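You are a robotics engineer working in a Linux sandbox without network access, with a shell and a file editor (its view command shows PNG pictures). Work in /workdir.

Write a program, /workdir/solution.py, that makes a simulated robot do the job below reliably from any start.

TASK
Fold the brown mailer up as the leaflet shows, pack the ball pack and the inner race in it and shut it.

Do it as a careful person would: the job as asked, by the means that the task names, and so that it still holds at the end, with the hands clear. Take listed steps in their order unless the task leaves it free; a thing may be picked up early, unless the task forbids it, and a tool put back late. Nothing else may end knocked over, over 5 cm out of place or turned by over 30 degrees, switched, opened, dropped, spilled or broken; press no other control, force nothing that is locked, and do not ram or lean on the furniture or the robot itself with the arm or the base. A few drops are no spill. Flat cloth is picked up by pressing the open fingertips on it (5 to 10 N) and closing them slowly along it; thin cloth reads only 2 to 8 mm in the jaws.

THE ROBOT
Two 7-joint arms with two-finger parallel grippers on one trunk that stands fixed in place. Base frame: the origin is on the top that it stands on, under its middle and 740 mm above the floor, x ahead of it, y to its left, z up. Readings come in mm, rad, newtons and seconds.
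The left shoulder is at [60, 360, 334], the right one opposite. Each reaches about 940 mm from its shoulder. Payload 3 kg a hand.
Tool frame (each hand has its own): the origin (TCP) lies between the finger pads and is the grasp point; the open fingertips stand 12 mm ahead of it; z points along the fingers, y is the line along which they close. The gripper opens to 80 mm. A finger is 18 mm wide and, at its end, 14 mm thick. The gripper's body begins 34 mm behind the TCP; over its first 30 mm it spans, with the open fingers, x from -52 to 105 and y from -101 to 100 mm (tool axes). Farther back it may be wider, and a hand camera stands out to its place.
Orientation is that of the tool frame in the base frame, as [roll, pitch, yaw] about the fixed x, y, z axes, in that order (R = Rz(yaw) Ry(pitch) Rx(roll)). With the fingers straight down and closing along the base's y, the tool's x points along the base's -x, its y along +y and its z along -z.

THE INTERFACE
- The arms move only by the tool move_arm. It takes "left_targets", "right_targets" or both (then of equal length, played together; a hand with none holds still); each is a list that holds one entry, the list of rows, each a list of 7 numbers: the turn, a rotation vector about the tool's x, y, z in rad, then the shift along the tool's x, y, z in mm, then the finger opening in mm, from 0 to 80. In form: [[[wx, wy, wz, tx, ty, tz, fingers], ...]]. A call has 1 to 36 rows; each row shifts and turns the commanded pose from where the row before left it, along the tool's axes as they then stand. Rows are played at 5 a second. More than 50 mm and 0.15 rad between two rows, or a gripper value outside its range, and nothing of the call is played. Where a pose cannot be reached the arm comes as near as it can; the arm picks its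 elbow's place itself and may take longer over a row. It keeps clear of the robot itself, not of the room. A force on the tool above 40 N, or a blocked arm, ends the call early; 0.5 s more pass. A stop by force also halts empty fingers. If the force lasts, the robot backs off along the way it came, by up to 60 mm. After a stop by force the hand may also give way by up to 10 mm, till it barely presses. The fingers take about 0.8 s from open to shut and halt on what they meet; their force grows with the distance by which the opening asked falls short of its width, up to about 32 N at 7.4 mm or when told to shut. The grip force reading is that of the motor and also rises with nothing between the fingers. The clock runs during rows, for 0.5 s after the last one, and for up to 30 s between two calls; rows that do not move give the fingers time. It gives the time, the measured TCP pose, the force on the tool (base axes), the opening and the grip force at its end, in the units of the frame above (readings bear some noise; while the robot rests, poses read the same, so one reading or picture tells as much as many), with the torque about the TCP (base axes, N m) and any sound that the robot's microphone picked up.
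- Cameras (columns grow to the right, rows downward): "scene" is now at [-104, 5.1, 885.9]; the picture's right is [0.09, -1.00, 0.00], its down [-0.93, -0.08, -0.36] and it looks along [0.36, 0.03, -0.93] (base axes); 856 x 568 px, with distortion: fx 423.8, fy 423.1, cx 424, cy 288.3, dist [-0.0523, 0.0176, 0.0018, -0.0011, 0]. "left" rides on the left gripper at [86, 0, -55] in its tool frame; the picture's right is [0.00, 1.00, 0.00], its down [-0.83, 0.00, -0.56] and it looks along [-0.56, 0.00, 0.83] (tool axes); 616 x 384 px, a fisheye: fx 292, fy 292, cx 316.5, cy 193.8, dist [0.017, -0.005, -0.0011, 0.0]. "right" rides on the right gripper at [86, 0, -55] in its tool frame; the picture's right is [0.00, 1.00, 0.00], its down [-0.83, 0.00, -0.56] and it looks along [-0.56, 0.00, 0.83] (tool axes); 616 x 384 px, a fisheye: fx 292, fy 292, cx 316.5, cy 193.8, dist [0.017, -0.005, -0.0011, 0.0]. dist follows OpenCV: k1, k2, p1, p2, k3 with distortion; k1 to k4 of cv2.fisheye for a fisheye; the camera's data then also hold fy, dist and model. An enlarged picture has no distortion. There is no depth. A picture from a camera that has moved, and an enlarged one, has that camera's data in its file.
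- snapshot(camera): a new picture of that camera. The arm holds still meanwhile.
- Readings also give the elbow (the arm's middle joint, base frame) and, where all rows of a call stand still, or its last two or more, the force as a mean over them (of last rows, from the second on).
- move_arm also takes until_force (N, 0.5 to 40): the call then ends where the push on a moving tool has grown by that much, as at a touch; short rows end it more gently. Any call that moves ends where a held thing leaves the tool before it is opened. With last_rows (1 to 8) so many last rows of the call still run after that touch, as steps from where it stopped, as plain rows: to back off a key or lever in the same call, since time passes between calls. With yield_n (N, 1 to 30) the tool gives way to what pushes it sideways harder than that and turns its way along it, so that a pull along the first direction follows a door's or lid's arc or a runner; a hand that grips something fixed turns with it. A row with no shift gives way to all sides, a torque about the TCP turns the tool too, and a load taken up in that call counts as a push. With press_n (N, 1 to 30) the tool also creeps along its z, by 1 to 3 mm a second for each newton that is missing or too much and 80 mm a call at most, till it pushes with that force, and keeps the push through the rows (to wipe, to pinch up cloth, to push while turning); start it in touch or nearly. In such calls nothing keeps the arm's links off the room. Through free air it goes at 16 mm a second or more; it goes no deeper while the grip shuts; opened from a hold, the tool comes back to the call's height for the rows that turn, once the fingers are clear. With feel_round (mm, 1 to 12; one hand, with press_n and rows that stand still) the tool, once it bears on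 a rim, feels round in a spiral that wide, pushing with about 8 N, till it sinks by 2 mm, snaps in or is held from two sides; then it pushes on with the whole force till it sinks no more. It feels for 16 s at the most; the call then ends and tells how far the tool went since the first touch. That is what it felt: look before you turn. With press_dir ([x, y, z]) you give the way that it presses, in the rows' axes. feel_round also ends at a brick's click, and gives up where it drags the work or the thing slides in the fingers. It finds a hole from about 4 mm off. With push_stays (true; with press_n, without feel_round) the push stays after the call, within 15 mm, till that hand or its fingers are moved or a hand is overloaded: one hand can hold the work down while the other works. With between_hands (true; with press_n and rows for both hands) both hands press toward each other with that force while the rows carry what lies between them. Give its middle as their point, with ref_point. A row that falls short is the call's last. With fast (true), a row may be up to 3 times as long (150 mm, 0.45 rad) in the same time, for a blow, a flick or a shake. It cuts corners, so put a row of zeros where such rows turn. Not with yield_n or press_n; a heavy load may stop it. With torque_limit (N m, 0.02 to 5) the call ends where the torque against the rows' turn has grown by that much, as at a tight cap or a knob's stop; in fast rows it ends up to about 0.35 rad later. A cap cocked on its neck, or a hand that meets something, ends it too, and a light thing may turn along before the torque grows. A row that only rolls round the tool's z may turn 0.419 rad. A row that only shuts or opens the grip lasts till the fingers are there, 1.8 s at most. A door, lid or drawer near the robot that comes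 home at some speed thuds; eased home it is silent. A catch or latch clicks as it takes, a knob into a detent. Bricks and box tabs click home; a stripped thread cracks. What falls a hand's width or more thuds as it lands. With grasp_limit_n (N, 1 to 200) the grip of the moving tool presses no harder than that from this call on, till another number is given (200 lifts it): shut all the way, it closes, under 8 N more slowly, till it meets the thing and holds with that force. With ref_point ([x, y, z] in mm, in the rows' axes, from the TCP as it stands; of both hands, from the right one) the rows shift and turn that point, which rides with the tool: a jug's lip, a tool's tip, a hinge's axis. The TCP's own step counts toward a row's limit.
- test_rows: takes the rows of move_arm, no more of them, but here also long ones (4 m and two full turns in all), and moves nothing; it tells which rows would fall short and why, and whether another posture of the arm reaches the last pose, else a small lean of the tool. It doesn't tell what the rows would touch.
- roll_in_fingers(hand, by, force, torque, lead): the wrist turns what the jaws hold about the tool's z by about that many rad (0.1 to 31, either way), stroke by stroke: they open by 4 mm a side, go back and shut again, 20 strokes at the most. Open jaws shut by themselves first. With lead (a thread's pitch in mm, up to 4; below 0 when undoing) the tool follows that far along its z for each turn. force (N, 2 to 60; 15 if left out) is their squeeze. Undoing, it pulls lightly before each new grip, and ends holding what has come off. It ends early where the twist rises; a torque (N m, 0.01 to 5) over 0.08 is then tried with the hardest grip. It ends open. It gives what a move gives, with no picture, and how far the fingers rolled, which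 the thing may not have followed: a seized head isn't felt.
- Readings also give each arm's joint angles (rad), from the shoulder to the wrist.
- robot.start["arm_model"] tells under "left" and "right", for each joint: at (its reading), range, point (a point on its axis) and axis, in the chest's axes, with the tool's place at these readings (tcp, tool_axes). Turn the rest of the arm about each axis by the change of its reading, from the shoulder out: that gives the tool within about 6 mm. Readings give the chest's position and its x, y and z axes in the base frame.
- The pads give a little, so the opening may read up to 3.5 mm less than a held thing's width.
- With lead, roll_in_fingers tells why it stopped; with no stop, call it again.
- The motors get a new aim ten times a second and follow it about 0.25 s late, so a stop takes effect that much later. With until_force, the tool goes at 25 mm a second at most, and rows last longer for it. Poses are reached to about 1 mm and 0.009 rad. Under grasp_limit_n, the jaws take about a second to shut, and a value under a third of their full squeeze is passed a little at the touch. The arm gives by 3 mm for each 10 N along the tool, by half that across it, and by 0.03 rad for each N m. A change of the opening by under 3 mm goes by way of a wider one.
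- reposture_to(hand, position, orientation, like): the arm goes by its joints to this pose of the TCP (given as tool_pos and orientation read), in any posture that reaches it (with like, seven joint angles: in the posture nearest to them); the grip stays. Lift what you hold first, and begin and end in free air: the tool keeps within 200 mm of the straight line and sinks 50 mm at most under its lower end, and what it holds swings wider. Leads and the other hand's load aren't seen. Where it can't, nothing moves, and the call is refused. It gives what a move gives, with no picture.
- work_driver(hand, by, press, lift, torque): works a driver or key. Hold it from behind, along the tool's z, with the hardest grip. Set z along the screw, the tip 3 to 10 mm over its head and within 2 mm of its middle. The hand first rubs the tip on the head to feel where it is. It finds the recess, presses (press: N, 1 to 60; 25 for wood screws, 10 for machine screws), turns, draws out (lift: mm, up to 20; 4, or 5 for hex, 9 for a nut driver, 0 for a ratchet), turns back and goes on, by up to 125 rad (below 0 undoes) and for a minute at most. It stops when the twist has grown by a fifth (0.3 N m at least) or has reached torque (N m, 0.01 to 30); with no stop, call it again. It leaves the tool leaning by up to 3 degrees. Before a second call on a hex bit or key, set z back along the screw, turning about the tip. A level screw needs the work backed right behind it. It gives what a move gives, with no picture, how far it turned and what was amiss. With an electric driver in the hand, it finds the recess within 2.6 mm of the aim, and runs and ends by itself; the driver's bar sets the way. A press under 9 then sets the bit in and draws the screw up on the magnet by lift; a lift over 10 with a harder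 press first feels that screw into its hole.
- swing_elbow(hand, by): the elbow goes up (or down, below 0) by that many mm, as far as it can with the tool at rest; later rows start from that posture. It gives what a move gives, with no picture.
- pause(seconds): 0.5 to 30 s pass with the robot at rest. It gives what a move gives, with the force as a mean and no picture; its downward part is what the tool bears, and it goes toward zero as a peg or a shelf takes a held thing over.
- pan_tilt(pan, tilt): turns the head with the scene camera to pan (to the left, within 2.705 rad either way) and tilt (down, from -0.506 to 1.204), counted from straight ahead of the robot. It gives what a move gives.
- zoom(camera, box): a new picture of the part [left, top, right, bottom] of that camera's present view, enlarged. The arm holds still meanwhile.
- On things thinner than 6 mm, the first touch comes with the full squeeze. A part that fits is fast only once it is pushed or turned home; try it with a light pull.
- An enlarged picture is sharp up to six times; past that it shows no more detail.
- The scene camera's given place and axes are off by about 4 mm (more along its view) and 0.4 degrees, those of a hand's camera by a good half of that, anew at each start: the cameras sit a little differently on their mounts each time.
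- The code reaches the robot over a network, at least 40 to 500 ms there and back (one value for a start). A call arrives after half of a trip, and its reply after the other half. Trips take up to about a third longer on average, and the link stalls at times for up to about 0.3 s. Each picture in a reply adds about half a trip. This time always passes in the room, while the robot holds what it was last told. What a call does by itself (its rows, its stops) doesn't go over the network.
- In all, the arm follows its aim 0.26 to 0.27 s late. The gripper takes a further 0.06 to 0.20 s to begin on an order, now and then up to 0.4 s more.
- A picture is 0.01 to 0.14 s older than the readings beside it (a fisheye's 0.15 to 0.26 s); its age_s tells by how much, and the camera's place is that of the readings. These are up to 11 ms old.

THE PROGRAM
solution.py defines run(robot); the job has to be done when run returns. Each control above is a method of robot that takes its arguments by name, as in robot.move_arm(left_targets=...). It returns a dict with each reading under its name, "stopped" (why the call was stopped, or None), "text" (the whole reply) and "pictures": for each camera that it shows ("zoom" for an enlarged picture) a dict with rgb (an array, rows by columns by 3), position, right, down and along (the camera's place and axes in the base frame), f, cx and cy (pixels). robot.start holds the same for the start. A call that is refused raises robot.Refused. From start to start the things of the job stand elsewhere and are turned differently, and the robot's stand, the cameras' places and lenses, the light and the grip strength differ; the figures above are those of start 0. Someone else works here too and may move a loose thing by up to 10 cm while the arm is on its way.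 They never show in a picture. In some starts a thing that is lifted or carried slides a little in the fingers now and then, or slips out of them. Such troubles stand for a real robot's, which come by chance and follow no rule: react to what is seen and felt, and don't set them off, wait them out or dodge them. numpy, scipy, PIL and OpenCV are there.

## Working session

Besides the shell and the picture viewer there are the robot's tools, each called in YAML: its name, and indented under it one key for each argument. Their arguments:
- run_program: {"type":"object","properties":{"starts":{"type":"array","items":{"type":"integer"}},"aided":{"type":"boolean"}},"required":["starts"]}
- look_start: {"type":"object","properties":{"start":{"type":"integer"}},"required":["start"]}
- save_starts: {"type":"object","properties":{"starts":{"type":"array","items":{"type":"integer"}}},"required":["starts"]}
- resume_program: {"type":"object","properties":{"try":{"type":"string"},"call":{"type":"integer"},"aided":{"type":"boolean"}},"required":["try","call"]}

Start 0 reads:
time: 0.0
left_tool_pos: [577.3, 217.6, 321.6]
left_orientation: [-3.142, 0.0, 3.142]
left_force: [-0.9, -0.2, 1.1]
left_wrist_torque: [0.0, 0.0, -0.02]
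left_finger_gap: 80.0
left_gripper_force: 0.1
left_joint angles: [0.176, -0.023, 0.091, 2.122, 0.002, 1.04, 0.267]
left_elbow: [133.0, 339.0, 652.9]
right_tool_pos: [579.4, -178.3, 301.3]
right_orientation: [3.141, 0.0, 3.141]
right_force: [0.7, -0.9, 0.5]
right_wrist_torque: [-0.02, 0.0, 0.01]
right_finger_gap: 80.0
right_gripper_force: 0.0
right_joint angles: [0.251, 0.038, 0.086, 2.103, -0.003, 1.0, 0.339]
right_elbow: [146.8, -328.6, 645.7]
chest position: [0.0, 0.1, 334.0]
chest axes: [[1.0, 0.0, 0.0], [0.0, 1.0, 0.0], [0.0, 0.0, 1.0]]
head pan, tilt: [0.091, 1.203]
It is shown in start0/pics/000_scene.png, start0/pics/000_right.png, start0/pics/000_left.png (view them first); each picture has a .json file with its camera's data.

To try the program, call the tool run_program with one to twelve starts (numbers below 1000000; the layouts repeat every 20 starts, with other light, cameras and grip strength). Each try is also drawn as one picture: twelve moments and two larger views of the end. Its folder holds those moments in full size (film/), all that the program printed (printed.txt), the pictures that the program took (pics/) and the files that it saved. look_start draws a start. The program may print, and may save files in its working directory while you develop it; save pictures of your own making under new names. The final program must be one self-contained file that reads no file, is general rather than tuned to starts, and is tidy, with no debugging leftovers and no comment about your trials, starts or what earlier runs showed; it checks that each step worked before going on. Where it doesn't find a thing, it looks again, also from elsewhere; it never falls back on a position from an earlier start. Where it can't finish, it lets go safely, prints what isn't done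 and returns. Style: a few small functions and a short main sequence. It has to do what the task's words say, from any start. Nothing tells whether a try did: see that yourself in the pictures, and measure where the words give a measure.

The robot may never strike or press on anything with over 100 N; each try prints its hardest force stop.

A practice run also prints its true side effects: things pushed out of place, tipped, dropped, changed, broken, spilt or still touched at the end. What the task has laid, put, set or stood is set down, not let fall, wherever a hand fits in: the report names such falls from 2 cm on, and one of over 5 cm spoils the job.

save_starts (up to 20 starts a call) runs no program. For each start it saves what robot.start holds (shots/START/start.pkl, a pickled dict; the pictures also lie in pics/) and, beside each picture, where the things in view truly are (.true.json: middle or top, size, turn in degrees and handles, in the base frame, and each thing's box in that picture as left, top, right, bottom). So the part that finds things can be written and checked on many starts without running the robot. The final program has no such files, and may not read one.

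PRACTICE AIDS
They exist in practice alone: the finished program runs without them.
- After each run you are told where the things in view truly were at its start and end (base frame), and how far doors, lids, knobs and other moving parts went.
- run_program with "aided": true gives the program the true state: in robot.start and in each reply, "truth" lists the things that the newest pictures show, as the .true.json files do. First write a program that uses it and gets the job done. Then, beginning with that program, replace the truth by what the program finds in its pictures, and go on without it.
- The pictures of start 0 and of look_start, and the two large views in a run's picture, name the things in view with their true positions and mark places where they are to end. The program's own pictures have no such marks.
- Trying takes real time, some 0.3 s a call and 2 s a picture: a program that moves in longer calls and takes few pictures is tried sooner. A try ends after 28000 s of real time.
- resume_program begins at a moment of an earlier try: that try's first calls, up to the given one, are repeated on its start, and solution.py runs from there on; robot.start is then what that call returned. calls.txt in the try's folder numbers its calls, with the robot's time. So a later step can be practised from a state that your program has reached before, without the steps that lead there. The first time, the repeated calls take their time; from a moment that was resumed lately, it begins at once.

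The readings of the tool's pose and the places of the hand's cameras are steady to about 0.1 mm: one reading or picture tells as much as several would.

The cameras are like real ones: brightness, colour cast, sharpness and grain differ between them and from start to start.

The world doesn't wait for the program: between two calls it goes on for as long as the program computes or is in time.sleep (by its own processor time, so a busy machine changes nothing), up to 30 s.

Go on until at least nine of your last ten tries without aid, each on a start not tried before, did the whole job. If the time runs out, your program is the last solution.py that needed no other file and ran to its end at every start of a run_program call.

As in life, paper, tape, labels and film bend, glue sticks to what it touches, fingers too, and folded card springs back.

```bash
cd /workdir; ls -laR . | head -50; nproc; free -g; python3 -c "import cv2, numpy, scipy; print(cv2.__version__, numpy.__version__, scipy.__version__)"
```

```text
.:
total 16
drwxr-xr-x  4 agent agent 4096 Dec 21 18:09 .
drwxr-xr-x 22 root  root  4096 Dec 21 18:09 ..
drwxr-xr-x  2 agent agent 4096 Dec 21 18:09 pics
drwxr-xr-x  3 agent agent 4096 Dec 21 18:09 start0

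./pics:
total 8
drwxr-xr-x 2 agent agent 4096 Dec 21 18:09 .
drwxr-xr-x 4 agent agent 4096 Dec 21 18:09 ..

./start0:
total 12
drwxr-xr-x 3 agent agent 4096 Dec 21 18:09 .
drwxr-xr-x 4 agent agent 4096 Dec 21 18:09 ..
drwxr-xr-x 2 agent agent 4096 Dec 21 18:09 pics

./start0/pics:
total 1108
drwxr-xr-x 2 agent agent   4096 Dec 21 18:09 .
drwxr-xr-x 3 agent agent   4096 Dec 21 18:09 ..
-rw-r--r-- 1 agent agent    264 Jan  1  1970 000_left.json
-rw-r--r-- 1 agent agent 266529 Jan  1  1970 000_left.png
-rw-r--r-- 1 agent agent    264 Jan  1  1970 000_right.json
-rw-r--r-- 1 agent agent 256984 Jan  1  1970 000_right.png
-rw-r--r-- 1 agent agent    273 Jan  1  1970 000_scene.json
-rw-r--r-- 1 agent agent 585287 Jan  1  1970 000_scene.png
2
               total        used        free      shared  buff/cache   available
Mem:               3           0           3           0           0           3
Swap:              0           0           0
4.12.0 2.3.5 1.16.1
```

View /workdir/start0/pics/000_scene.png

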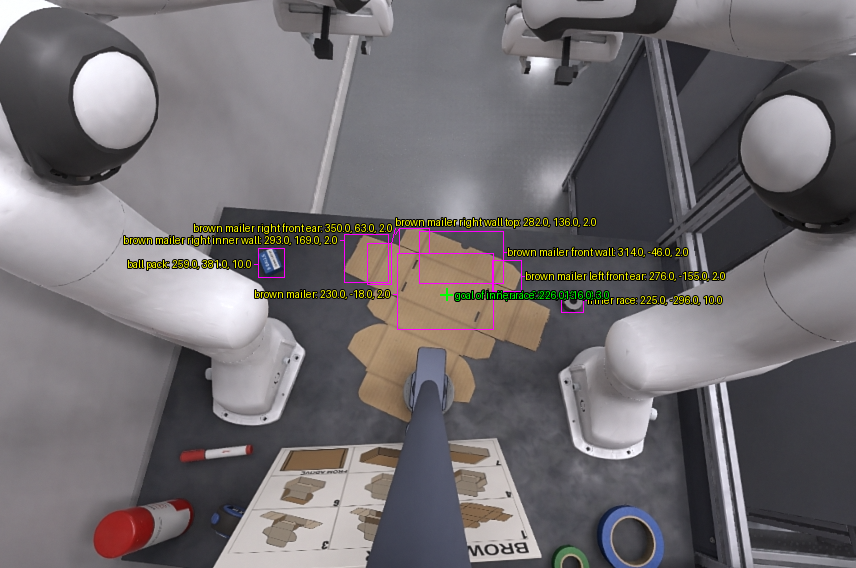

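View /workdir/start0/pics/000_right.png

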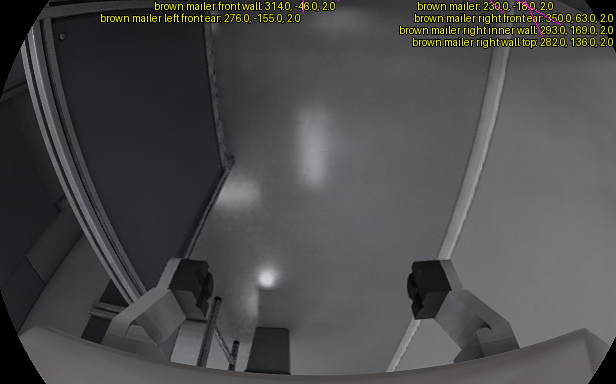

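View /workdir/start0/pics/000_left.png

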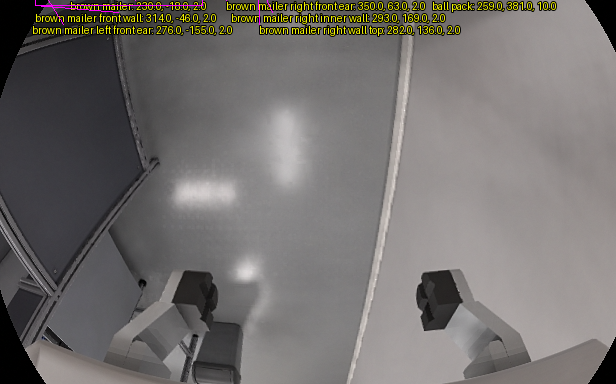

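save_starts:
  starts: [0,1,2,3,4,5,6,7,8,9,10,11,12,13,14,15,16,17,18,19]

```text
shots/0: start.pkl, pics/000_scene.true.json, pics/000_right.true.json, pics/000_left.true.json
shots/1: start.pkl, pics/000_scene.true.json, pics/000_right.true.json, pics/000_left.true.json
shots/2: start.pkl, pics/000_scene.true.json, pics/000_right.true.json, pics/000_left.true.json
shots/3: start.pkl, pics/000_scene.true.json, pics/000_right.true.json, pics/000_left.true.json
shots/4: start.pkl, pics/000_scene.true.json, pics/000_right.true.json, pics/000_left.true.json
shots/5: start.pkl, pics/000_scene.true.json, pics/000_right.true.json, pics/000_left.true.json
shots/6: start.pkl, pics/000_scene.true.json, pics/000_right.true.json, pics/000_left.true.json
shots/7: start.pkl, pics/000_scene.true.json, pics/000_right.true.json, pics/000_left.true.json
shots/8: start.pkl, pics/000_scene.true.json, pics/000_right.true.json, pics/000_left.true.json
shots/9: start.pkl, pics/000_scene.true.json, pics/000_right.true.json, pics/000_left.true.json
shots/10: start.pkl, pics/000_scene.true.json, pics/000_right.true.json, pics/000_left.true.json
shots/11: start.pkl, pics/000_scene.true.json, pics/000_right.true.json, pics/000_left.true.json
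shots/12: start.pkl, pics/000_scene.true.json, pics/000_right.true.json, pics/000_left.true.json
shots/13: start.pkl, pics/000_scene.true.json, pics/000_right.true.json, pics/000_left.true.json
shots/14: start.pkl, pics/000_scene.true.json, pics/000_right.true.json, pics/000_left.true.json
shots/15: start.pkl, pics/000_scene.true.json, pics/000_right.true.json, pics/000_left.true.json
shots/16: start.pkl, pics/000_scene.true.json, pics/000_right.true.json, pics/000_left.true.json
shots/17: start.pkl, pics/000_scene.true.json, pics/000_right.true.json, pics/000_left.true.json
shots/18: start.pkl, pics/000_scene.true.json, pics/000_right.true.json, pics/000_left.true.json
shots/19: start.pkl, pics/000_scene.true.json, pics/000_right.true.json, pics/000_left.true.json
```

```bash
cd /workdir; cat start0/pics/*.json; ls -R shots | head -30
```

```text
{"position": [491.3, 216.8, 376.6], "right": [-0.0009, 1.0, 0.0006], "down": [0.8277, 0.0004, 0.5611], "along": [0.5611, 0.0009, -0.8277], "f": 292.0, "cx": 316.5, "cy": 193.8, "fy": 292.0, "dist": [0.017, -0.005, -0.0011, 0.0], "model": "fisheye", "age_s": 0.257}{"position": [493.9, -177.1, 356.0], "right": [-0.001, 1.0, 0.0008], "down": [0.8276, 0.0004, 0.5613], "along": [0.5613, 0.0012, -0.8276], "f": 292.0, "cx": 316.5, "cy": 193.8, "fy": 292.0, "dist": [0.017, -0.005, -0.0011, 0.0], "model": "fisheye", "age_s": 0.209}{"position": [-104.0, 5.1, 885.9], "right": [0.0904, -0.9959, 0.0], "down": [-0.9288, -0.0844, -0.3608], "along": [0.3593, 0.0326, -0.9326], "f": 423.8, "cx": 424.0, "cy": 288.3, "fy": 423.1, "dist": [-0.0523, 0.0176, 0.0018, -0.0011, 0], "model": "radial", "age_s": 0.034}shots:
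0
1
10
11
12
13
14
15
16
17
18
19
2
3
4
5
6
7
8
9

shots/0:
pics
start.pkl

shots/0/pics:
000_left.json
000_left.png
000_left.true.json
```

```bash
cd /workdir; cat shots/0/pics/000_scene.true.json; echo; python3 -c "
import pickle
d=pickle.load(open('shots/0/start.pkl','rb'))
for k,v in d.items():
    if k=='pictures':
        for c,p in v.items(): print(c,{kk:(vv if kk!='rgb' else vv.shape) for kk,vv in p.items()})
    else: print(k,repr(v))
"
```

```text
{"time_s": 0.0, "things": [{"name": "brown mailer", "centre": [230.0, -18.0, 2.0], "size": [186.0, 113.0, 3.0], "yaw": 71.0, "tilt": 0, "foot_top_z": [0.0, 3.0], "box": [397, 253, 493, 329]}, {"name": "ball pack", "centre": [259.0, 381.0, 10.0], "size": [54.0, 38.0, 19.0], "yaw": 33.0, "tilt": 0, "foot_top_z": [0.0, 19.0], "box": [258, 248, 284, 277]}, {"name": "brown mailer inside", "top": [226.0, -16.0, 3.0], "size": [142.0, 86.0], "yaw": 71.0}, {"name": "inner race", "centre": [225.0, -296.0, 10.0], "size": [45.0, 45.0, 20.0], "yaw": 119.0, "tilt": 0, "foot_top_z": [0.0, 20.0], "box": [561, 292, 583, 312]}, {"name": "brown mailer front wall", "centre": [314.0, -46.0, 2.0], "moves": "turns", "axis": [-0.32, -0.95, 0.0], "pivot": [284.0, -36.0, 2.0], "now": 0.0, "shut_open": [90.0, 0.0], "box": [419, 231, 503, 283]}, {"name": "brown mailer right front ear", "centre": [350.0, 63.0, 2.0], "handles": [[352.0, 83.0, 2.0]], "moves": "turns", "axis": [0.95, -0.32, 0.0], "pivot": [344.0, 39.0, 2.0], "now": -0.0, "shut_open": [90.0, 0.0], "box": [399, 228, 429, 253]}, {"name": "brown mailer left front ear", "centre": [276.0, -155.0, 2.0], "handles": [[266.0, -172.0, 2.0]], "moves": "turns", "axis": [-0.95, 0.32, 0.0], "pivot": [286.0, -132.0, 2.0], "now": -0.0, "shut_open": [90.0, 0.0], "box": [492, 260, 521, 291]}, {"name":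 "brown mailer right inner wall", "centre": [293.0, 169.0, 2.0], "handles": [[301.0, 192.0, 2.0]], "moves": "turns", "axis": [0.95, -0.32, 0.0], "pivot": [283.0, 139.0, 2.0], "now": 0.0, "shut_open": [90.0, 0.0], "box": [344, 234, 388, 282]}, {"name": "brown mailer right wall top", "centre": [282.0, 136.0, 2.0], "moves": "turns", "axis": [0.95, -0.32, 0.0], "pivot": [280.0, 132.0, 2.0], "now": 0.0, "shut_open": [90.0, 0.0], "box": [367, 243, 391, 284]}]}
stopped None
text 'time: 0.0\nleft_tool_pos: [577.3, 217.6, 321.6]\nleft_orientation: [-3.142, 0.0, 3.142]\nleft_force: [-0.9, -0.2, 1.1]\nleft_wrist_torque: [0.0, 0.0, -0.02]\nleft_finger_gap: 80.0\nleft_gripper_force: 0.1\nleft_joint angles: [0.176, -0.023, 0.091, 2.122, 0.002, 1.04, 0.267]\nleft_elbow: [133.0, 339.0, 652.9]\nright_tool_pos: [579.4, -178.3, 301.3]\nright_orientation: [3.141, 0.0, 3.141]\nright_force: [0.7, -0.9, 0.5]\nright_wrist_torque: [-0.02, 0.0, 0.01]\nright_finger_gap: 80.0\nright_gripper_force: 0.0\nright_joint angles: [0.251, 0.038, 0.086, 2.103, -0.003, 1.0, 0.339]\nright_elbow: [146.8, -328.6, 645.7]\nchest position: [0.0, 0.1, 334.0]\nchest axes: [[1.0, 0.0, 0.0], [0.0, 1.0, 0.0], [0.0, 0.0, 1.0]]\nhead pan, tilt: [0.091, 1.203]'
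time 0.0
left_tool_pos [577.3, 217.6, 321.6]
left_orientation [-3.142, 0.0, 3.142]
left_force [-0.9, -0.2, 1.1]
left_wrist_torque [0.0, 0.0, -0.02]
left_finger_gap 80.0
left_gripper_force 0.1
left_joint angles [0.176, -0.023, 0.091, 2.122, 0.002, 1.04, 0.267]
left_elbow [133.0, 339.0, 652.9]
right_tool_pos [579.4, -178.3, 301.3]
right_orientation [3.141, 0.0, 3.141]
right_force [0.7, -0.9, 0.5]
right_wrist_torque [-0.02, 0.0, 0.01]
right_finger_gap 80.0
right_gripper_force 0.0
right_joint angles [0.251, 0.038, 0.086, 2.103, -0.003, 1.0, 0.339]
right_elbow [146.8, -328.6, 645.7]
chest position [0.0, 0.1, 334.0]
chest axes [[1.0, 0.0, 0.0], [0.0, 1.0, 0.0], [0.0, 0.0, 1.0]]
head pan, tilt [0.091, 1.203]
scene {'position': array([-104. ,    5.1,  885.9]), 'right': array([ 0.0904, -0.9959,  0.    ]), 'down': array([-0.9288, -0.0844, -0.3608]), 'along': array([ 0.3593,  0.0326, -0.9326]), 'f': 423.8, 'cx': 424.0, 'cy': 288.3, 'fy': 423.1, 'dist': array([-0.0523,  0.0176,  0.0018, -0.0011,  0.    ]), 'model': 'radial', 'age_s': 0.034, 'rgb': (568, 856, 3)}
right {'position': array([ 493.9, -177.1,  356. ]), 'right': array([-1.e-03,  1.e+00,  8.e-04]), 'down': array([8.276e-01, 4.000e-04, 5.613e-01]), 'along': array([ 0.5613,  0.0012, -0.8276]), 'f': 292.0, 'cx': 316.5, 'cy': 193.8, 'fy': 292.0, 'dist': array([ 0.017 , -0.005 , -0.0011,  0.    ]), 'model': 'fisheye', 'age_s': 0.209, 'rgb': (384, 616, 3)}
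left {'position': array([491.3, 216.8, 376.6]), 'right': array([-9.e-04,  1.e+00,  6.e-04]), 'down': array([8.277e-01, 4.000e-04, 5.611e-01]), 'along': array([ 0.5611,  0.0009, -0.8277]), 'f': 292.0, 'cx': 316.5, 'cy': 193.8, 'fy': 292.0, 'dist': array([ 0.017 , -0.005 , -0.0011,  0.    ]), 'model': 'fisheye', 'age_s': 0.257, 'rgb': (384, 616, 3)}
arm_model {'left': {'at': [0.17645, -0.02217, 0.09163, 2.12284, 0.00227, 1.04091, 0.26686], 'range': [[-2.86234, 2.86234], [-1.72788, 1.72788], [-2.86234, 2.86234], [0.10472, 3.03687], [-2.86234, 2.86234], [-0.57596, 3.12414], [-3.64774, 2.07694]], 'point': [[60.0, 360.0, 0.0], [60.0, 360.0, 0.0], [53.1, 361.2, 316.0], [132.7, 339.4, 317.8], [492.4, 240.8, 194.8], [492.4, 240.8, 194.8], [577.3, 217.6, 87.8]], 'axis': [[0.0, 0.0, -1.0], [0.1756, 0.9845, 0.0], [0.0218, -0.0039, -0.9998], [0.2648, 0.9643, 0.002], [-0.8323, 0.2275, 0.5055], [0.2637, 0.9646, 0.0001], [0.0, -0.0001, 1.0]], 'slides': [False, False, False, False, False, False, False], 'tcp': [577.3, 217.6, -12.2], 'tool_axes': [[-1.0, 0.0, 0.0], [0.0, 1.0, 0.0001], [0.0, 0.0001, -1.0]]}, 'right': {'at': [0.25168, 0.03822, 0.0857, 2.10399, -0.00384, 0.99938, 0.33912], 'range': [[-2.86234, 2.86234], [-1.72788, 1.72788], [-2.86234, 2.86234], [0.10472, 3.03687], [-2.86234, 2.86234], [-0.57596, 3.12414], [-3.64774, 2.07694]], 'point': [[60.0, -360.0, 0.0], [60.0, -360.0, 0.0], [71.7, -357.0, 315.8], [149.5, -329.7, 312.7], [496.3, -207.7, 174.4], [496.3, -207.7, 174.4], [579.3, -178.4, 67.4]], 'axis': [[0.0, 0.0, 1.0], [-0.249, 0.9685, 0.0], [0.0371, 0.0095, 0.9993], [-0.3308, 0.9437, 0.0033], [0.7933, 0.2799, -0.5407], [-0.3328, 0.943, 0.0], [0.0001, 0.0, -1.0]], 'slides': [False, False, False, False, False, False, False], 'tcp': [579.3, -178.4, -32.6], 'tool_axes': [[-1.0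, -0.0001, -0.0001], [-0.0001, 1.0, 0.0], [0.0001, 0.0, -1.0]]}}
```

```bash
cd /workdir; python3 -c "
from PIL import Image
ims=[Image.open(f'shots/{i}/pics/000_scene.png') for i in range(20)]
for k in range(0,20,10):
    W=Image.new('RGB',(640*3,425*4))
    for j in range(10):
        W.paste(ims[k+j].resize((640,425)),((j%3)*640,(j//3)*425))
    W.save(f'pics/mont{k}.png')
"; pip list 2>/dev/null | head -80
```

```text
(no output)
```

View /workdir/pics/mont0.png

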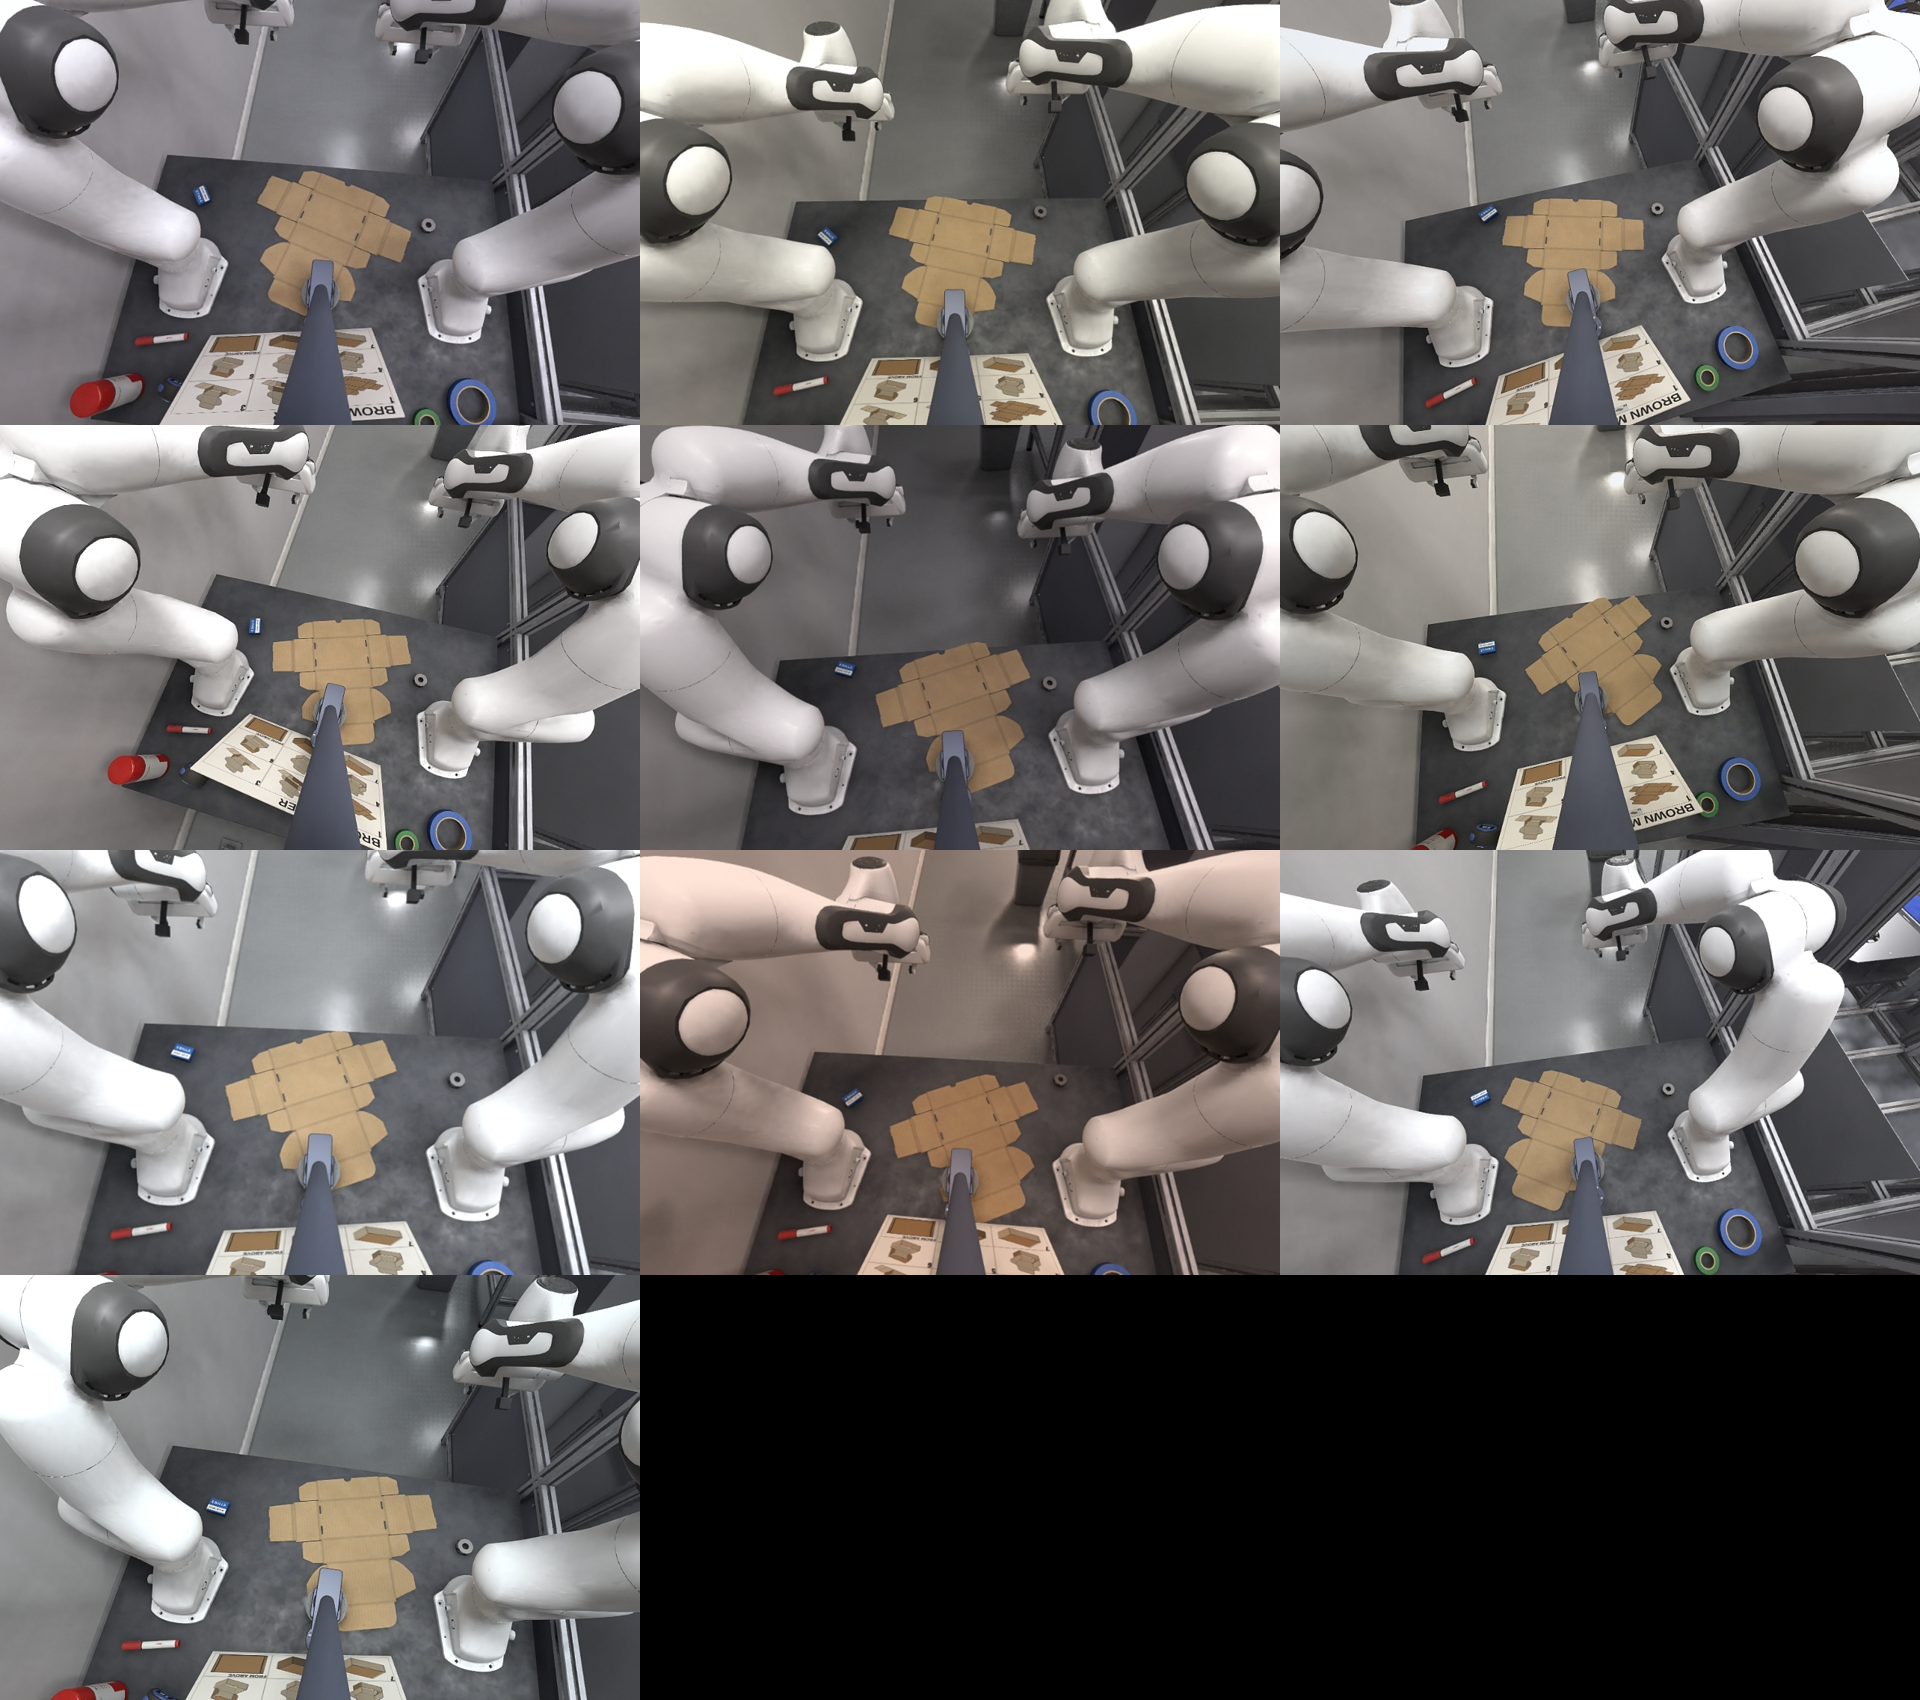

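View /workdir/pics/mont10.png

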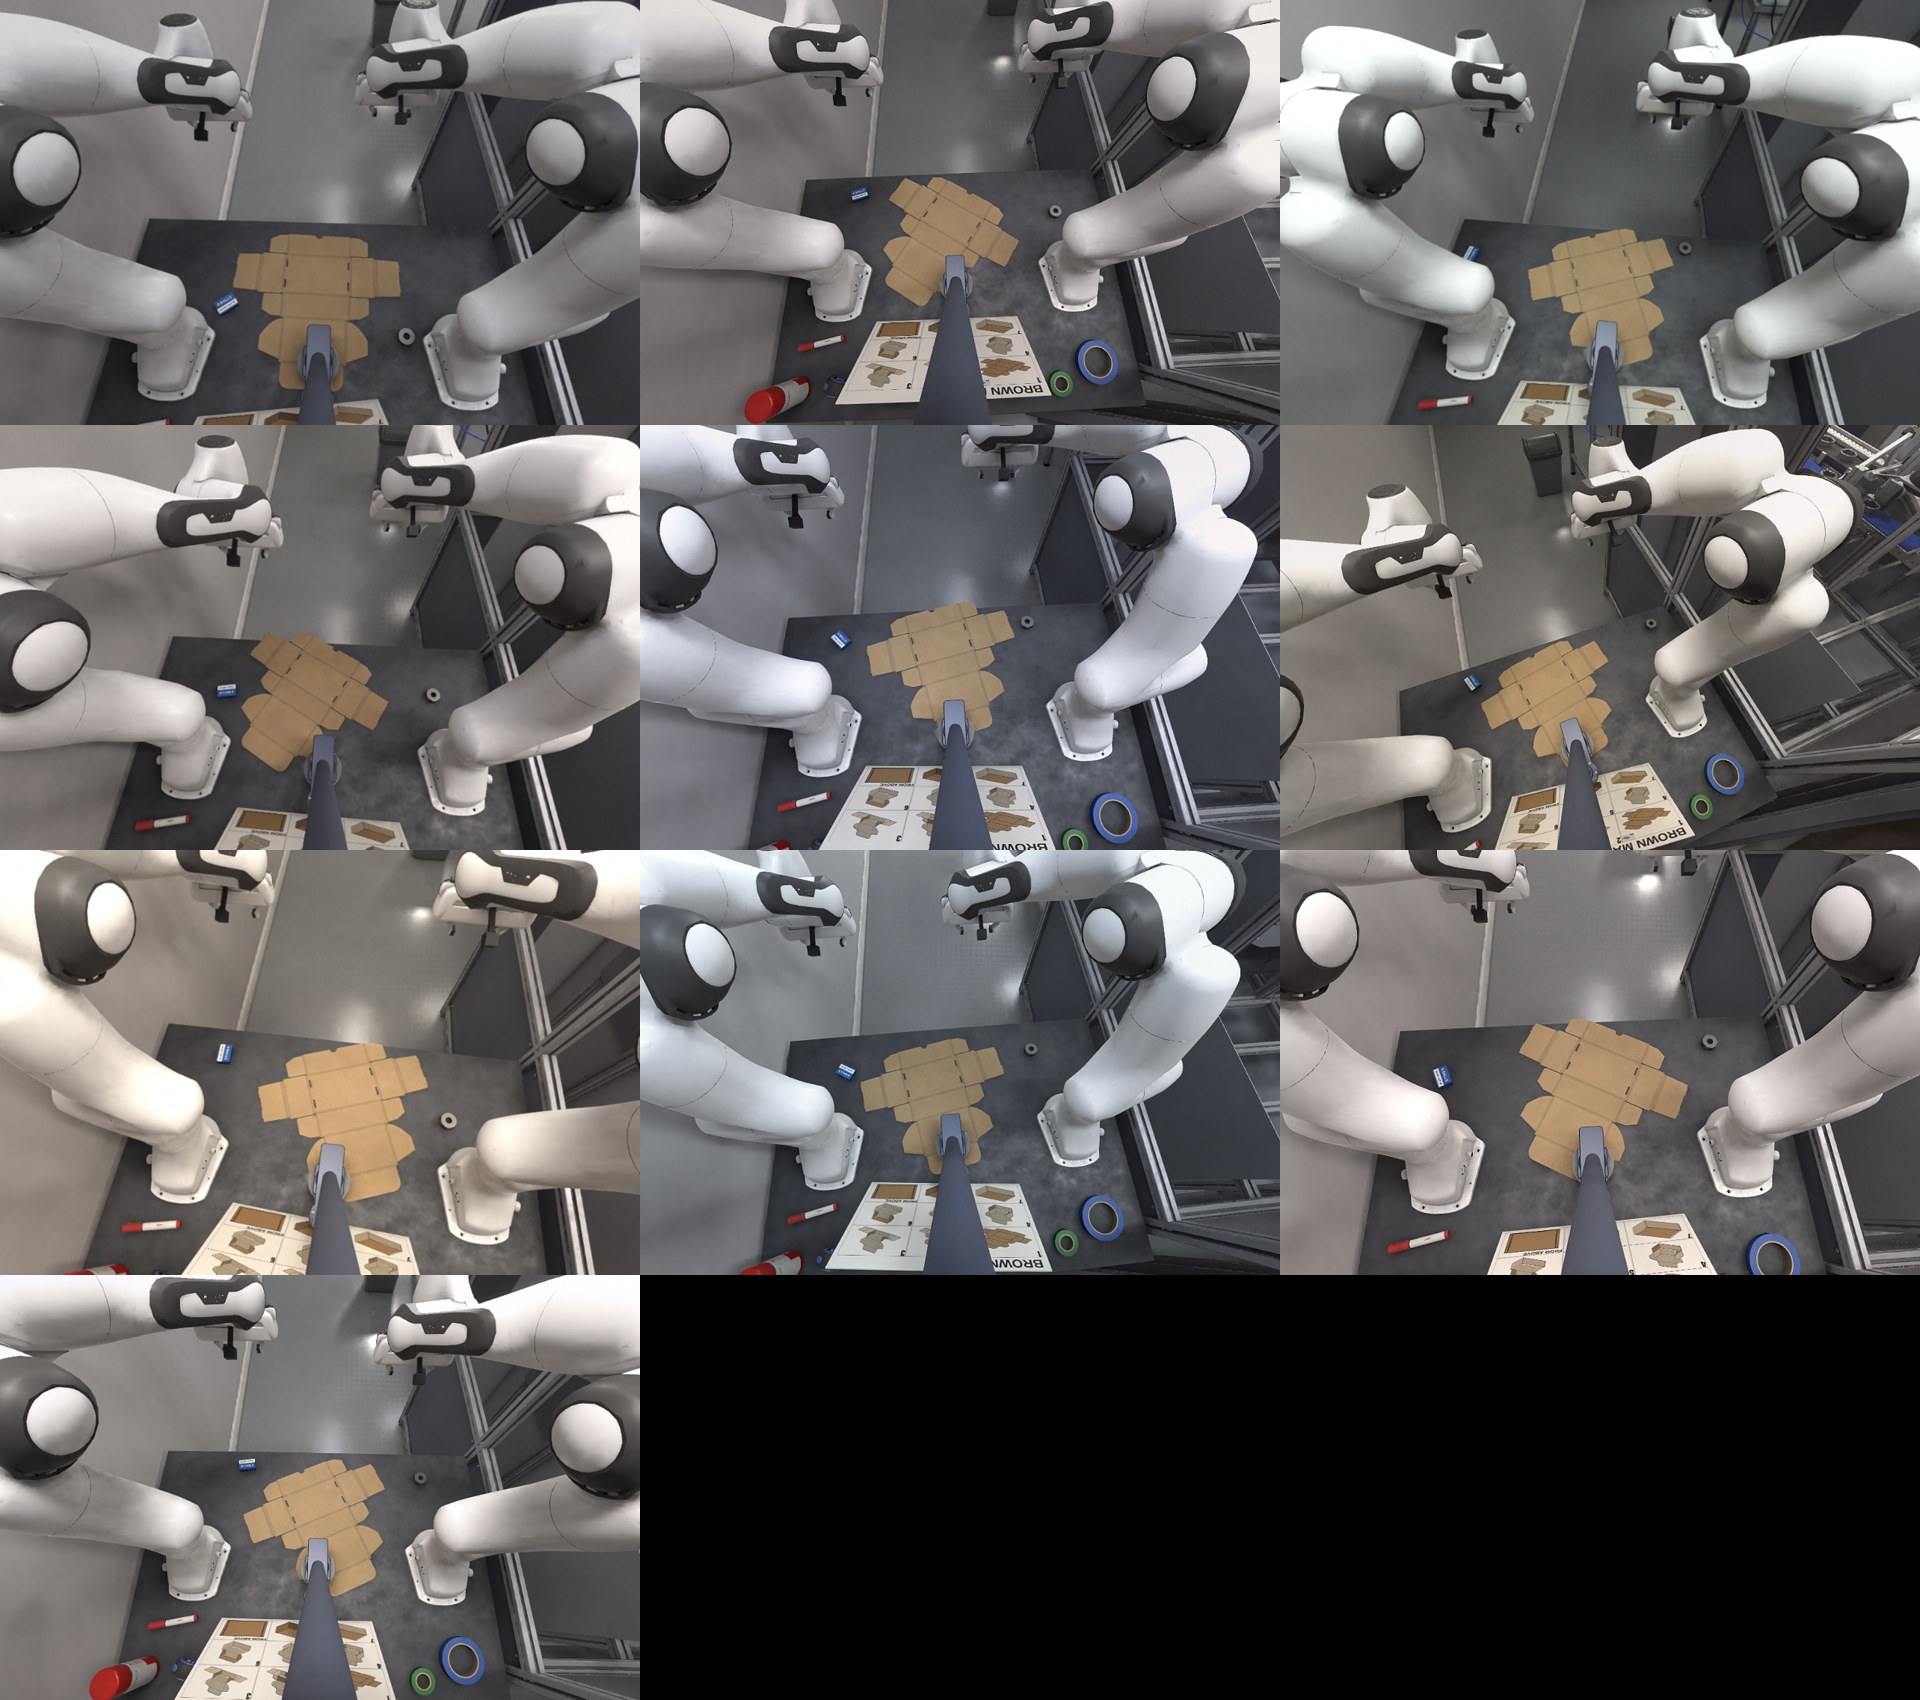

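```bash
cd /workdir; python3 -c "
import json
for i in range(20):
    d=json.load(open(f'shots/{i}/pics/000_scene.true.json'))
    print(i,[(t['name'],t.get('centre',t.get('top')),t.get('size'),t.get('yaw')) for t in d['things'] if 'size' in t])
    print('    ',[t['name'][13:] for t in d['things'] if 'size' not in t])
"
```

```text
0 [('brown mailer', [230.0, -18.0, 2.0], [186.0, 113.0, 3.0], 71.0), ('ball pack', [259.0, 381.0, 10.0], [54.0, 38.0, 19.0], 33.0), ('brown mailer inside', [226.0, -16.0, 3.0], [142.0, 86.0], 71.0), ('inner race', [225.0, -296.0, 10.0], [45.0, 45.0, 20.0], 119.0)]
     ['front wall', 'right front ear', 'left front ear', 'right inner wall', 'right wall top']
1 [('brown mailer', [269.0, -26.0, 2.0], [186.0, 113.0, 3.0], 76.0), ('ball pack', [263.0, 397.0, 10.0], [54.0, 38.0, 19.0], -130.0), ('brown mailer inside', [265.0, -25.0, 3.0], [142.0, 86.0], 76.0), ('inner race', [340.0, -283.0, 10.0], [45.0, 45.0, 20.0], -85.0)]
     ['right inner wall', 'right front ear', 'right wall top', 'right outer wall', 'left front ear', 'front wall', 'right back ear', 'left wall top', 'left outer wall', 'left inner wall']
2 [('brown mailer', [220.0, -15.0, 2.0], [186.0, 113.0, 3.0], 74.0), ('ball pack', [350.0, 248.0, 10.0], [54.0, 38.0, 19.0], -62.0), ('brown mailer inside', [216.0, -14.0, 3.0], [142.0, 86.0], 74.0), ('inner race', [230.0, -305.0, 10.0], [45.0, 45.0, 20.0], -42.0)]
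     ['right front ear', 'right inner wall', 'right wall top', 'right outer wall', 'left front ear', 'front wall']
3 [('brown mailer', [206.0, 7.0, 2.0], [186.0, 113.0, 3.0], 107.0), ('ball pack', [224.0, 314.0, 10.0], [54.0, 38.0, 19.0], 16.0), ('brown mailer inside', [202.0, 5.0, 3.0], [142.0, 86.0], 107.0), ('inner race', [174.0, -260.0, 10.0], [45.0, 45.0, 20.0], -65.0)]
     ['right front ear', 'left front ear']
4 [('brown mailer', [226.0, -12.0, 2.0], [186.0, 113.0, 3.0], 105.0), ('ball pack', [299.0, 316.0, 10.0], [54.0, 38.0, 19.0], -109.0), ('brown mailer inside', [222.0, -13.0, 3.0], [142.0, 86.0], 105.0), ('inner race', [210.0, -295.0, 10.0], [45.0, 45.0, 20.0], 20.0)]
     ['left inner wall', 'left front ear', 'left wall top', 'left outer wall']
5 [('brown mailer', [198.0, -24.0, 2.0], [186.0, 113.0, 3.0], 118.0), ('ball pack', [225.0, 319.0, 10.0], [54.0, 38.0, 19.0], 93.0), ('brown mailer inside', [195.0, -26.0, 3.0], [142.0, 86.0], 118.0), ('inner race', [224.0, -289.0, 10.0], [45.0, 45.0, 20.0], 145.0)]
     ['left inner wall', 'left wall top', 'left front ear', 'left outer wall', 'left back ear']
6 [('brown mailer', [247.0, 30.0, 2.0], [186.0, 113.0, 3.0], 111.0), ('ball pack', [303.0, 393.0, 10.0], [54.0, 38.0, 19.0], -104.0), ('brown mailer inside', [243.0, 29.0, 3.0], [142.0, 86.0], 111.0), ('inner race', [257.0, -361.0, 10.0], [45.0, 45.0, 20.0], -69.0)]
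     ['left front ear', 'right front ear', 'left inner wall', 'left wall top']
7 [('brown mailer', [190.0, -7.0, 2.0], [186.0, 113.0, 3.0], 113.0), ('ball pack', [231.0, 354.0, 10.0], [54.0, 38.0, 19.0], -44.0), ('brown mailer inside', [186.0, -8.0, 3.0], [142.0, 86.0], 113.0), ('inner race', [334.0, -313.0, 10.0], [45.0, 45.0, 20.0], -21.0)]
     ['right front ear', 'front wall']
8 [('brown mailer', [188.0, 30.0, 2.0], [186.0, 113.0, 3.0], 62.0), ('ball pack', [277.0, 322.0, 10.0], [54.0, 38.0, 19.0], 111.0), ('brown mailer inside', [184.0, 32.0, 3.0], [142.0, 86.0], 62.0), ('inner race', [209.0, -305.0, 10.0], [45.0, 45.0, 20.0], -118.0)]
     ['right inner wall']
9 [('brown mailer', [245.0, -39.0, 2.0], [186.0, 113.0, 3.0], 103.0), ('ball pack', [217.0, 333.0, 10.0], [54.0, 38.0, 19.0], -98.0), ('brown mailer inside', [241.0, -40.0, 3.0], [142.0, 86.0], 103.0), ('inner race', [203.0, -343.0, 10.0], [45.0, 45.0, 20.0], -4.0)]
     ['left inner wall', 'left front ear', 'left wall top', 'left outer wall', 'front wall', 'left back ear']
10 [('brown mailer', [232.0, 9.0, 2.0], [186.0, 113.0, 3.0], 88.0), ('ball pack', [139.0, 246.0, 10.0], [54.0, 38.0, 19.0], -54.0), ('brown mailer inside', [228.0, 9.0, 3.0], [142.0, 86.0], 88.0), ('inner race', [69.0, -221.0, 10.0], [45.0, 45.0, 20.0], -97.0)]
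     ['right front ear', 'left front ear', 'right inner wall', 'right wall top', 'right outer wall', 'front wall']
11 [('brown mailer', [220.0, 6.0, 2.0], [186.0, 113.0, 3.0], 57.0), ('ball pack', [324.0, 324.0, 10.0], [54.0, 38.0, 19.0], -73.0), ('brown mailer inside', [217.0, 8.0, 3.0], [142.0, 86.0], 57.0), ('inner race', [231.0, -346.0, 10.0], [45.0, 45.0, 20.0], 41.0)]
     ['right inner wall', 'right wall top', 'right front ear', 'right outer wall', 'right back ear']
12 [('brown mailer', [259.0, 31.0, 2.0], [186.0, 113.0, 3.0], 110.0), ('ball pack', [259.0, 460.0, 10.0], [54.0, 38.0, 19.0], 168.0), ('brown mailer inside', [255.0, 30.0, 3.0], [142.0, 86.0], 110.0), ('inner race', [346.0, -238.0, 10.0], [45.0, 45.0, 20.0], -148.0)]
     ['left front ear', 'left inner wall', 'left wall top', 'right front ear', 'left outer wall']
13 [('brown mailer', [273.0, 32.0, 2.0], [186.0, 113.0, 3.0], 60.0), ('ball pack', [209.0, 303.0, 10.0], [54.0, 38.0, 19.0], 99.0), ('brown mailer inside', [269.0, 34.0, 3.0], [142.0, 86.0], 60.0), ('inner race', [228.0, -326.0, 10.0], [45.0, 45.0, 20.0], -150.0)]
     ['right inner wall', 'right wall top', 'right front ear', 'right outer wall', 'right back ear', 'front wall', 'right lid wing']
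14 [('brown mailer', [283.0, 30.0, 2.0], [186.0, 113.0, 3.0], 103.0), ('ball pack', [303.0, 345.0, 10.0], [54.0, 38.0, 19.0], -136.0), ('brown mailer inside', [279.0, 30.0, 3.0], [142.0, 86.0], 103.0), ('inner race', [331.0, -247.0, 10.0], [45.0, 45.0, 20.0], -95.0)]
     ['right front ear', 'left front ear', 'right inner wall']
15 [('brown mailer', [248.0, 32.0, 2.0], [186.0, 113.0, 3.0], 101.0), ('ball pack', [333.0, 278.0, 10.0], [54.0, 38.0, 19.0], -158.0), ('brown mailer inside', [244.0, 31.0, 3.0], [142.0, 86.0], 101.0), ('inner race', [329.0, -415.0, 10.0], [45.0, 45.0, 20.0], -174.0)]
     ['right front ear', 'front wall', 'left inner wall', 'left front ear', 'right outer wall', 'left wall top', 'right wall top', 'right inner wall', 'left outer wall']
16 [('brown mailer', [255.0, -12.0, 2.0], [186.0, 113.0, 3.0], 109.0), ('ball pack', [311.0, 333.0, 10.0], [54.0, 38.0, 19.0], -178.0), ('brown mailer inside', [251.0, -13.0, 3.0], [142.0, 86.0], 109.0), ('inner race', [190.0, -293.0, 10.0], [45.0, 45.0, 20.0], -161.0)]
     ['left inner wall', 'left front ear', 'left wall top', 'left outer wall', 'right front ear']
17 [('brown mailer', [219.0, 48.0, 2.0], [186.0, 113.0, 3.0], 101.0), ('ball pack', [262.0, 327.0, 10.0], [54.0, 38.0, 19.0], 59.0), ('brown mailer inside', [216.0, 47.0, 3.0], [142.0, 86.0], 101.0), ('inner race', [288.0, -286.0, 10.0], [45.0, 45.0, 20.0], 51.0)]
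     ['left front ear', 'right front ear', 'left inner wall', 'front wall', 'left wall top', 'left outer wall']
18 [('brown mailer', [253.0, -37.0, 2.0], [186.0, 113.0, 3.0], 63.0), ('ball pack', [246.0, 388.0, 10.0], [54.0, 38.0, 19.0], -157.0), ('brown mailer inside', [250.0, -35.0, 3.0], [142.0, 86.0], 63.0), ('inner race', [314.0, -338.0, 10.0], [45.0, 45.0, 20.0], -6.0)]
     ['right inner wall', 'right front ear', 'right wall top', 'right outer wall']
19 [('brown mailer', [217.0, 11.0, 2.0], [186.0, 113.0, 3.0], 114.0), ('ball pack', [342.0, 243.0, 10.0], [54.0, 38.0, 19.0], 98.0), ('brown mailer inside', [213.0, 9.0, 3.0], [142.0, 86.0], 114.0), ('inner race', [302.0, -336.0, 10.0], [45.0, 45.0, 20.0], 26.0)]
     ['left inner wall', 'left front ear', 'left wall top', 'left outer wall', 'front wall', 'right front ear', 'left back ear']
```

look_start:
  start: 11

```text
time: 0.0
left_tool_pos: [523.8, 277.7, 275.0]
left_orientation: [-3.141, 0.0, -3.141]
left_force: [0.4, 0.2, -0.2]
left_wrist_torque: [0.04, -0.03, 0.01]
left_finger_gap: 79.9
left_gripper_force: 0.1
left_joint angles: [0.08, -0.157, 0.094, 2.405, 0.019, 0.892, 0.161]
left_elbow: [91.3, 350.7, 658.5]
right_tool_pos: [571.2, -304.4, 261.2]
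right_orientation: [-3.142, 0.0, -3.142]
right_force: [-0.8, -0.6, 0.9]
right_wrist_torque: [-0.01, -0.01, -0.04]
right_finger_gap: 79.8
right_gripper_force: 0.1
right_joint angles: [0.08, -0.012, 0.028, 2.279, 0.0, 0.876, 0.108]
right_elbow: [136.9, -349.5, 649.5]
chest position: [-0.2, -0.1, 333.9]
chest axes: [[1.0, 0.0, 0.0], [0.0, 1.0, 0.0], [0.0, 0.0, 1.0]]
head pan, tilt: [-0.035, 1.21]
pictures: runs/002_start11/pics/000_scene.png, runs/002_start11/pics/000_right.png, runs/002_start11/pics/000_left.png
```

View /workdir/runs/002_start11/pics/000_scene.png

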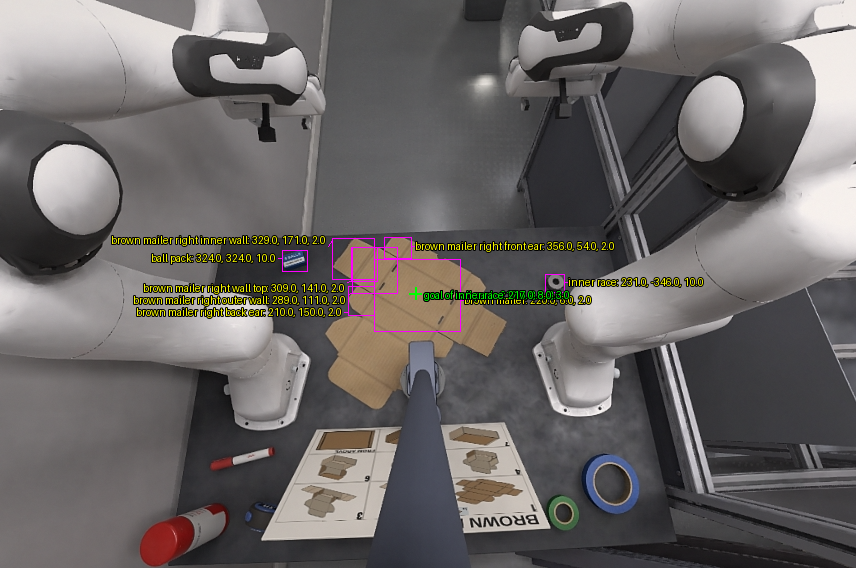

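```bash
cd /workdir; cat > solution.py <<'EOF'
import numpy as np, os, sys
from scipy.spatial.transform import Rotation as Rot
def run(robot):
    print(os.getcwd(), os.listdir('.'), sys.version, os.path.exists('/workdir/shots'))
    print([m for m in dir(robot) if not m.startswith('_')])
    print(robot.start.get('truth'))
    r=robot.zoom(camera='scene', box=[240,400,600,568])
    print(r['text'])
    r=robot.zoom(camera='scene', box=[300,220,540,420])
    print(r['text'])
    for pan in (1.57,2.7,-2.7):
        r=robot.pan_tilt(pan=pan,tilt=1.2)
        print(r['text'], list(r['pictures']))
EOF
```

```text
(no output)
```

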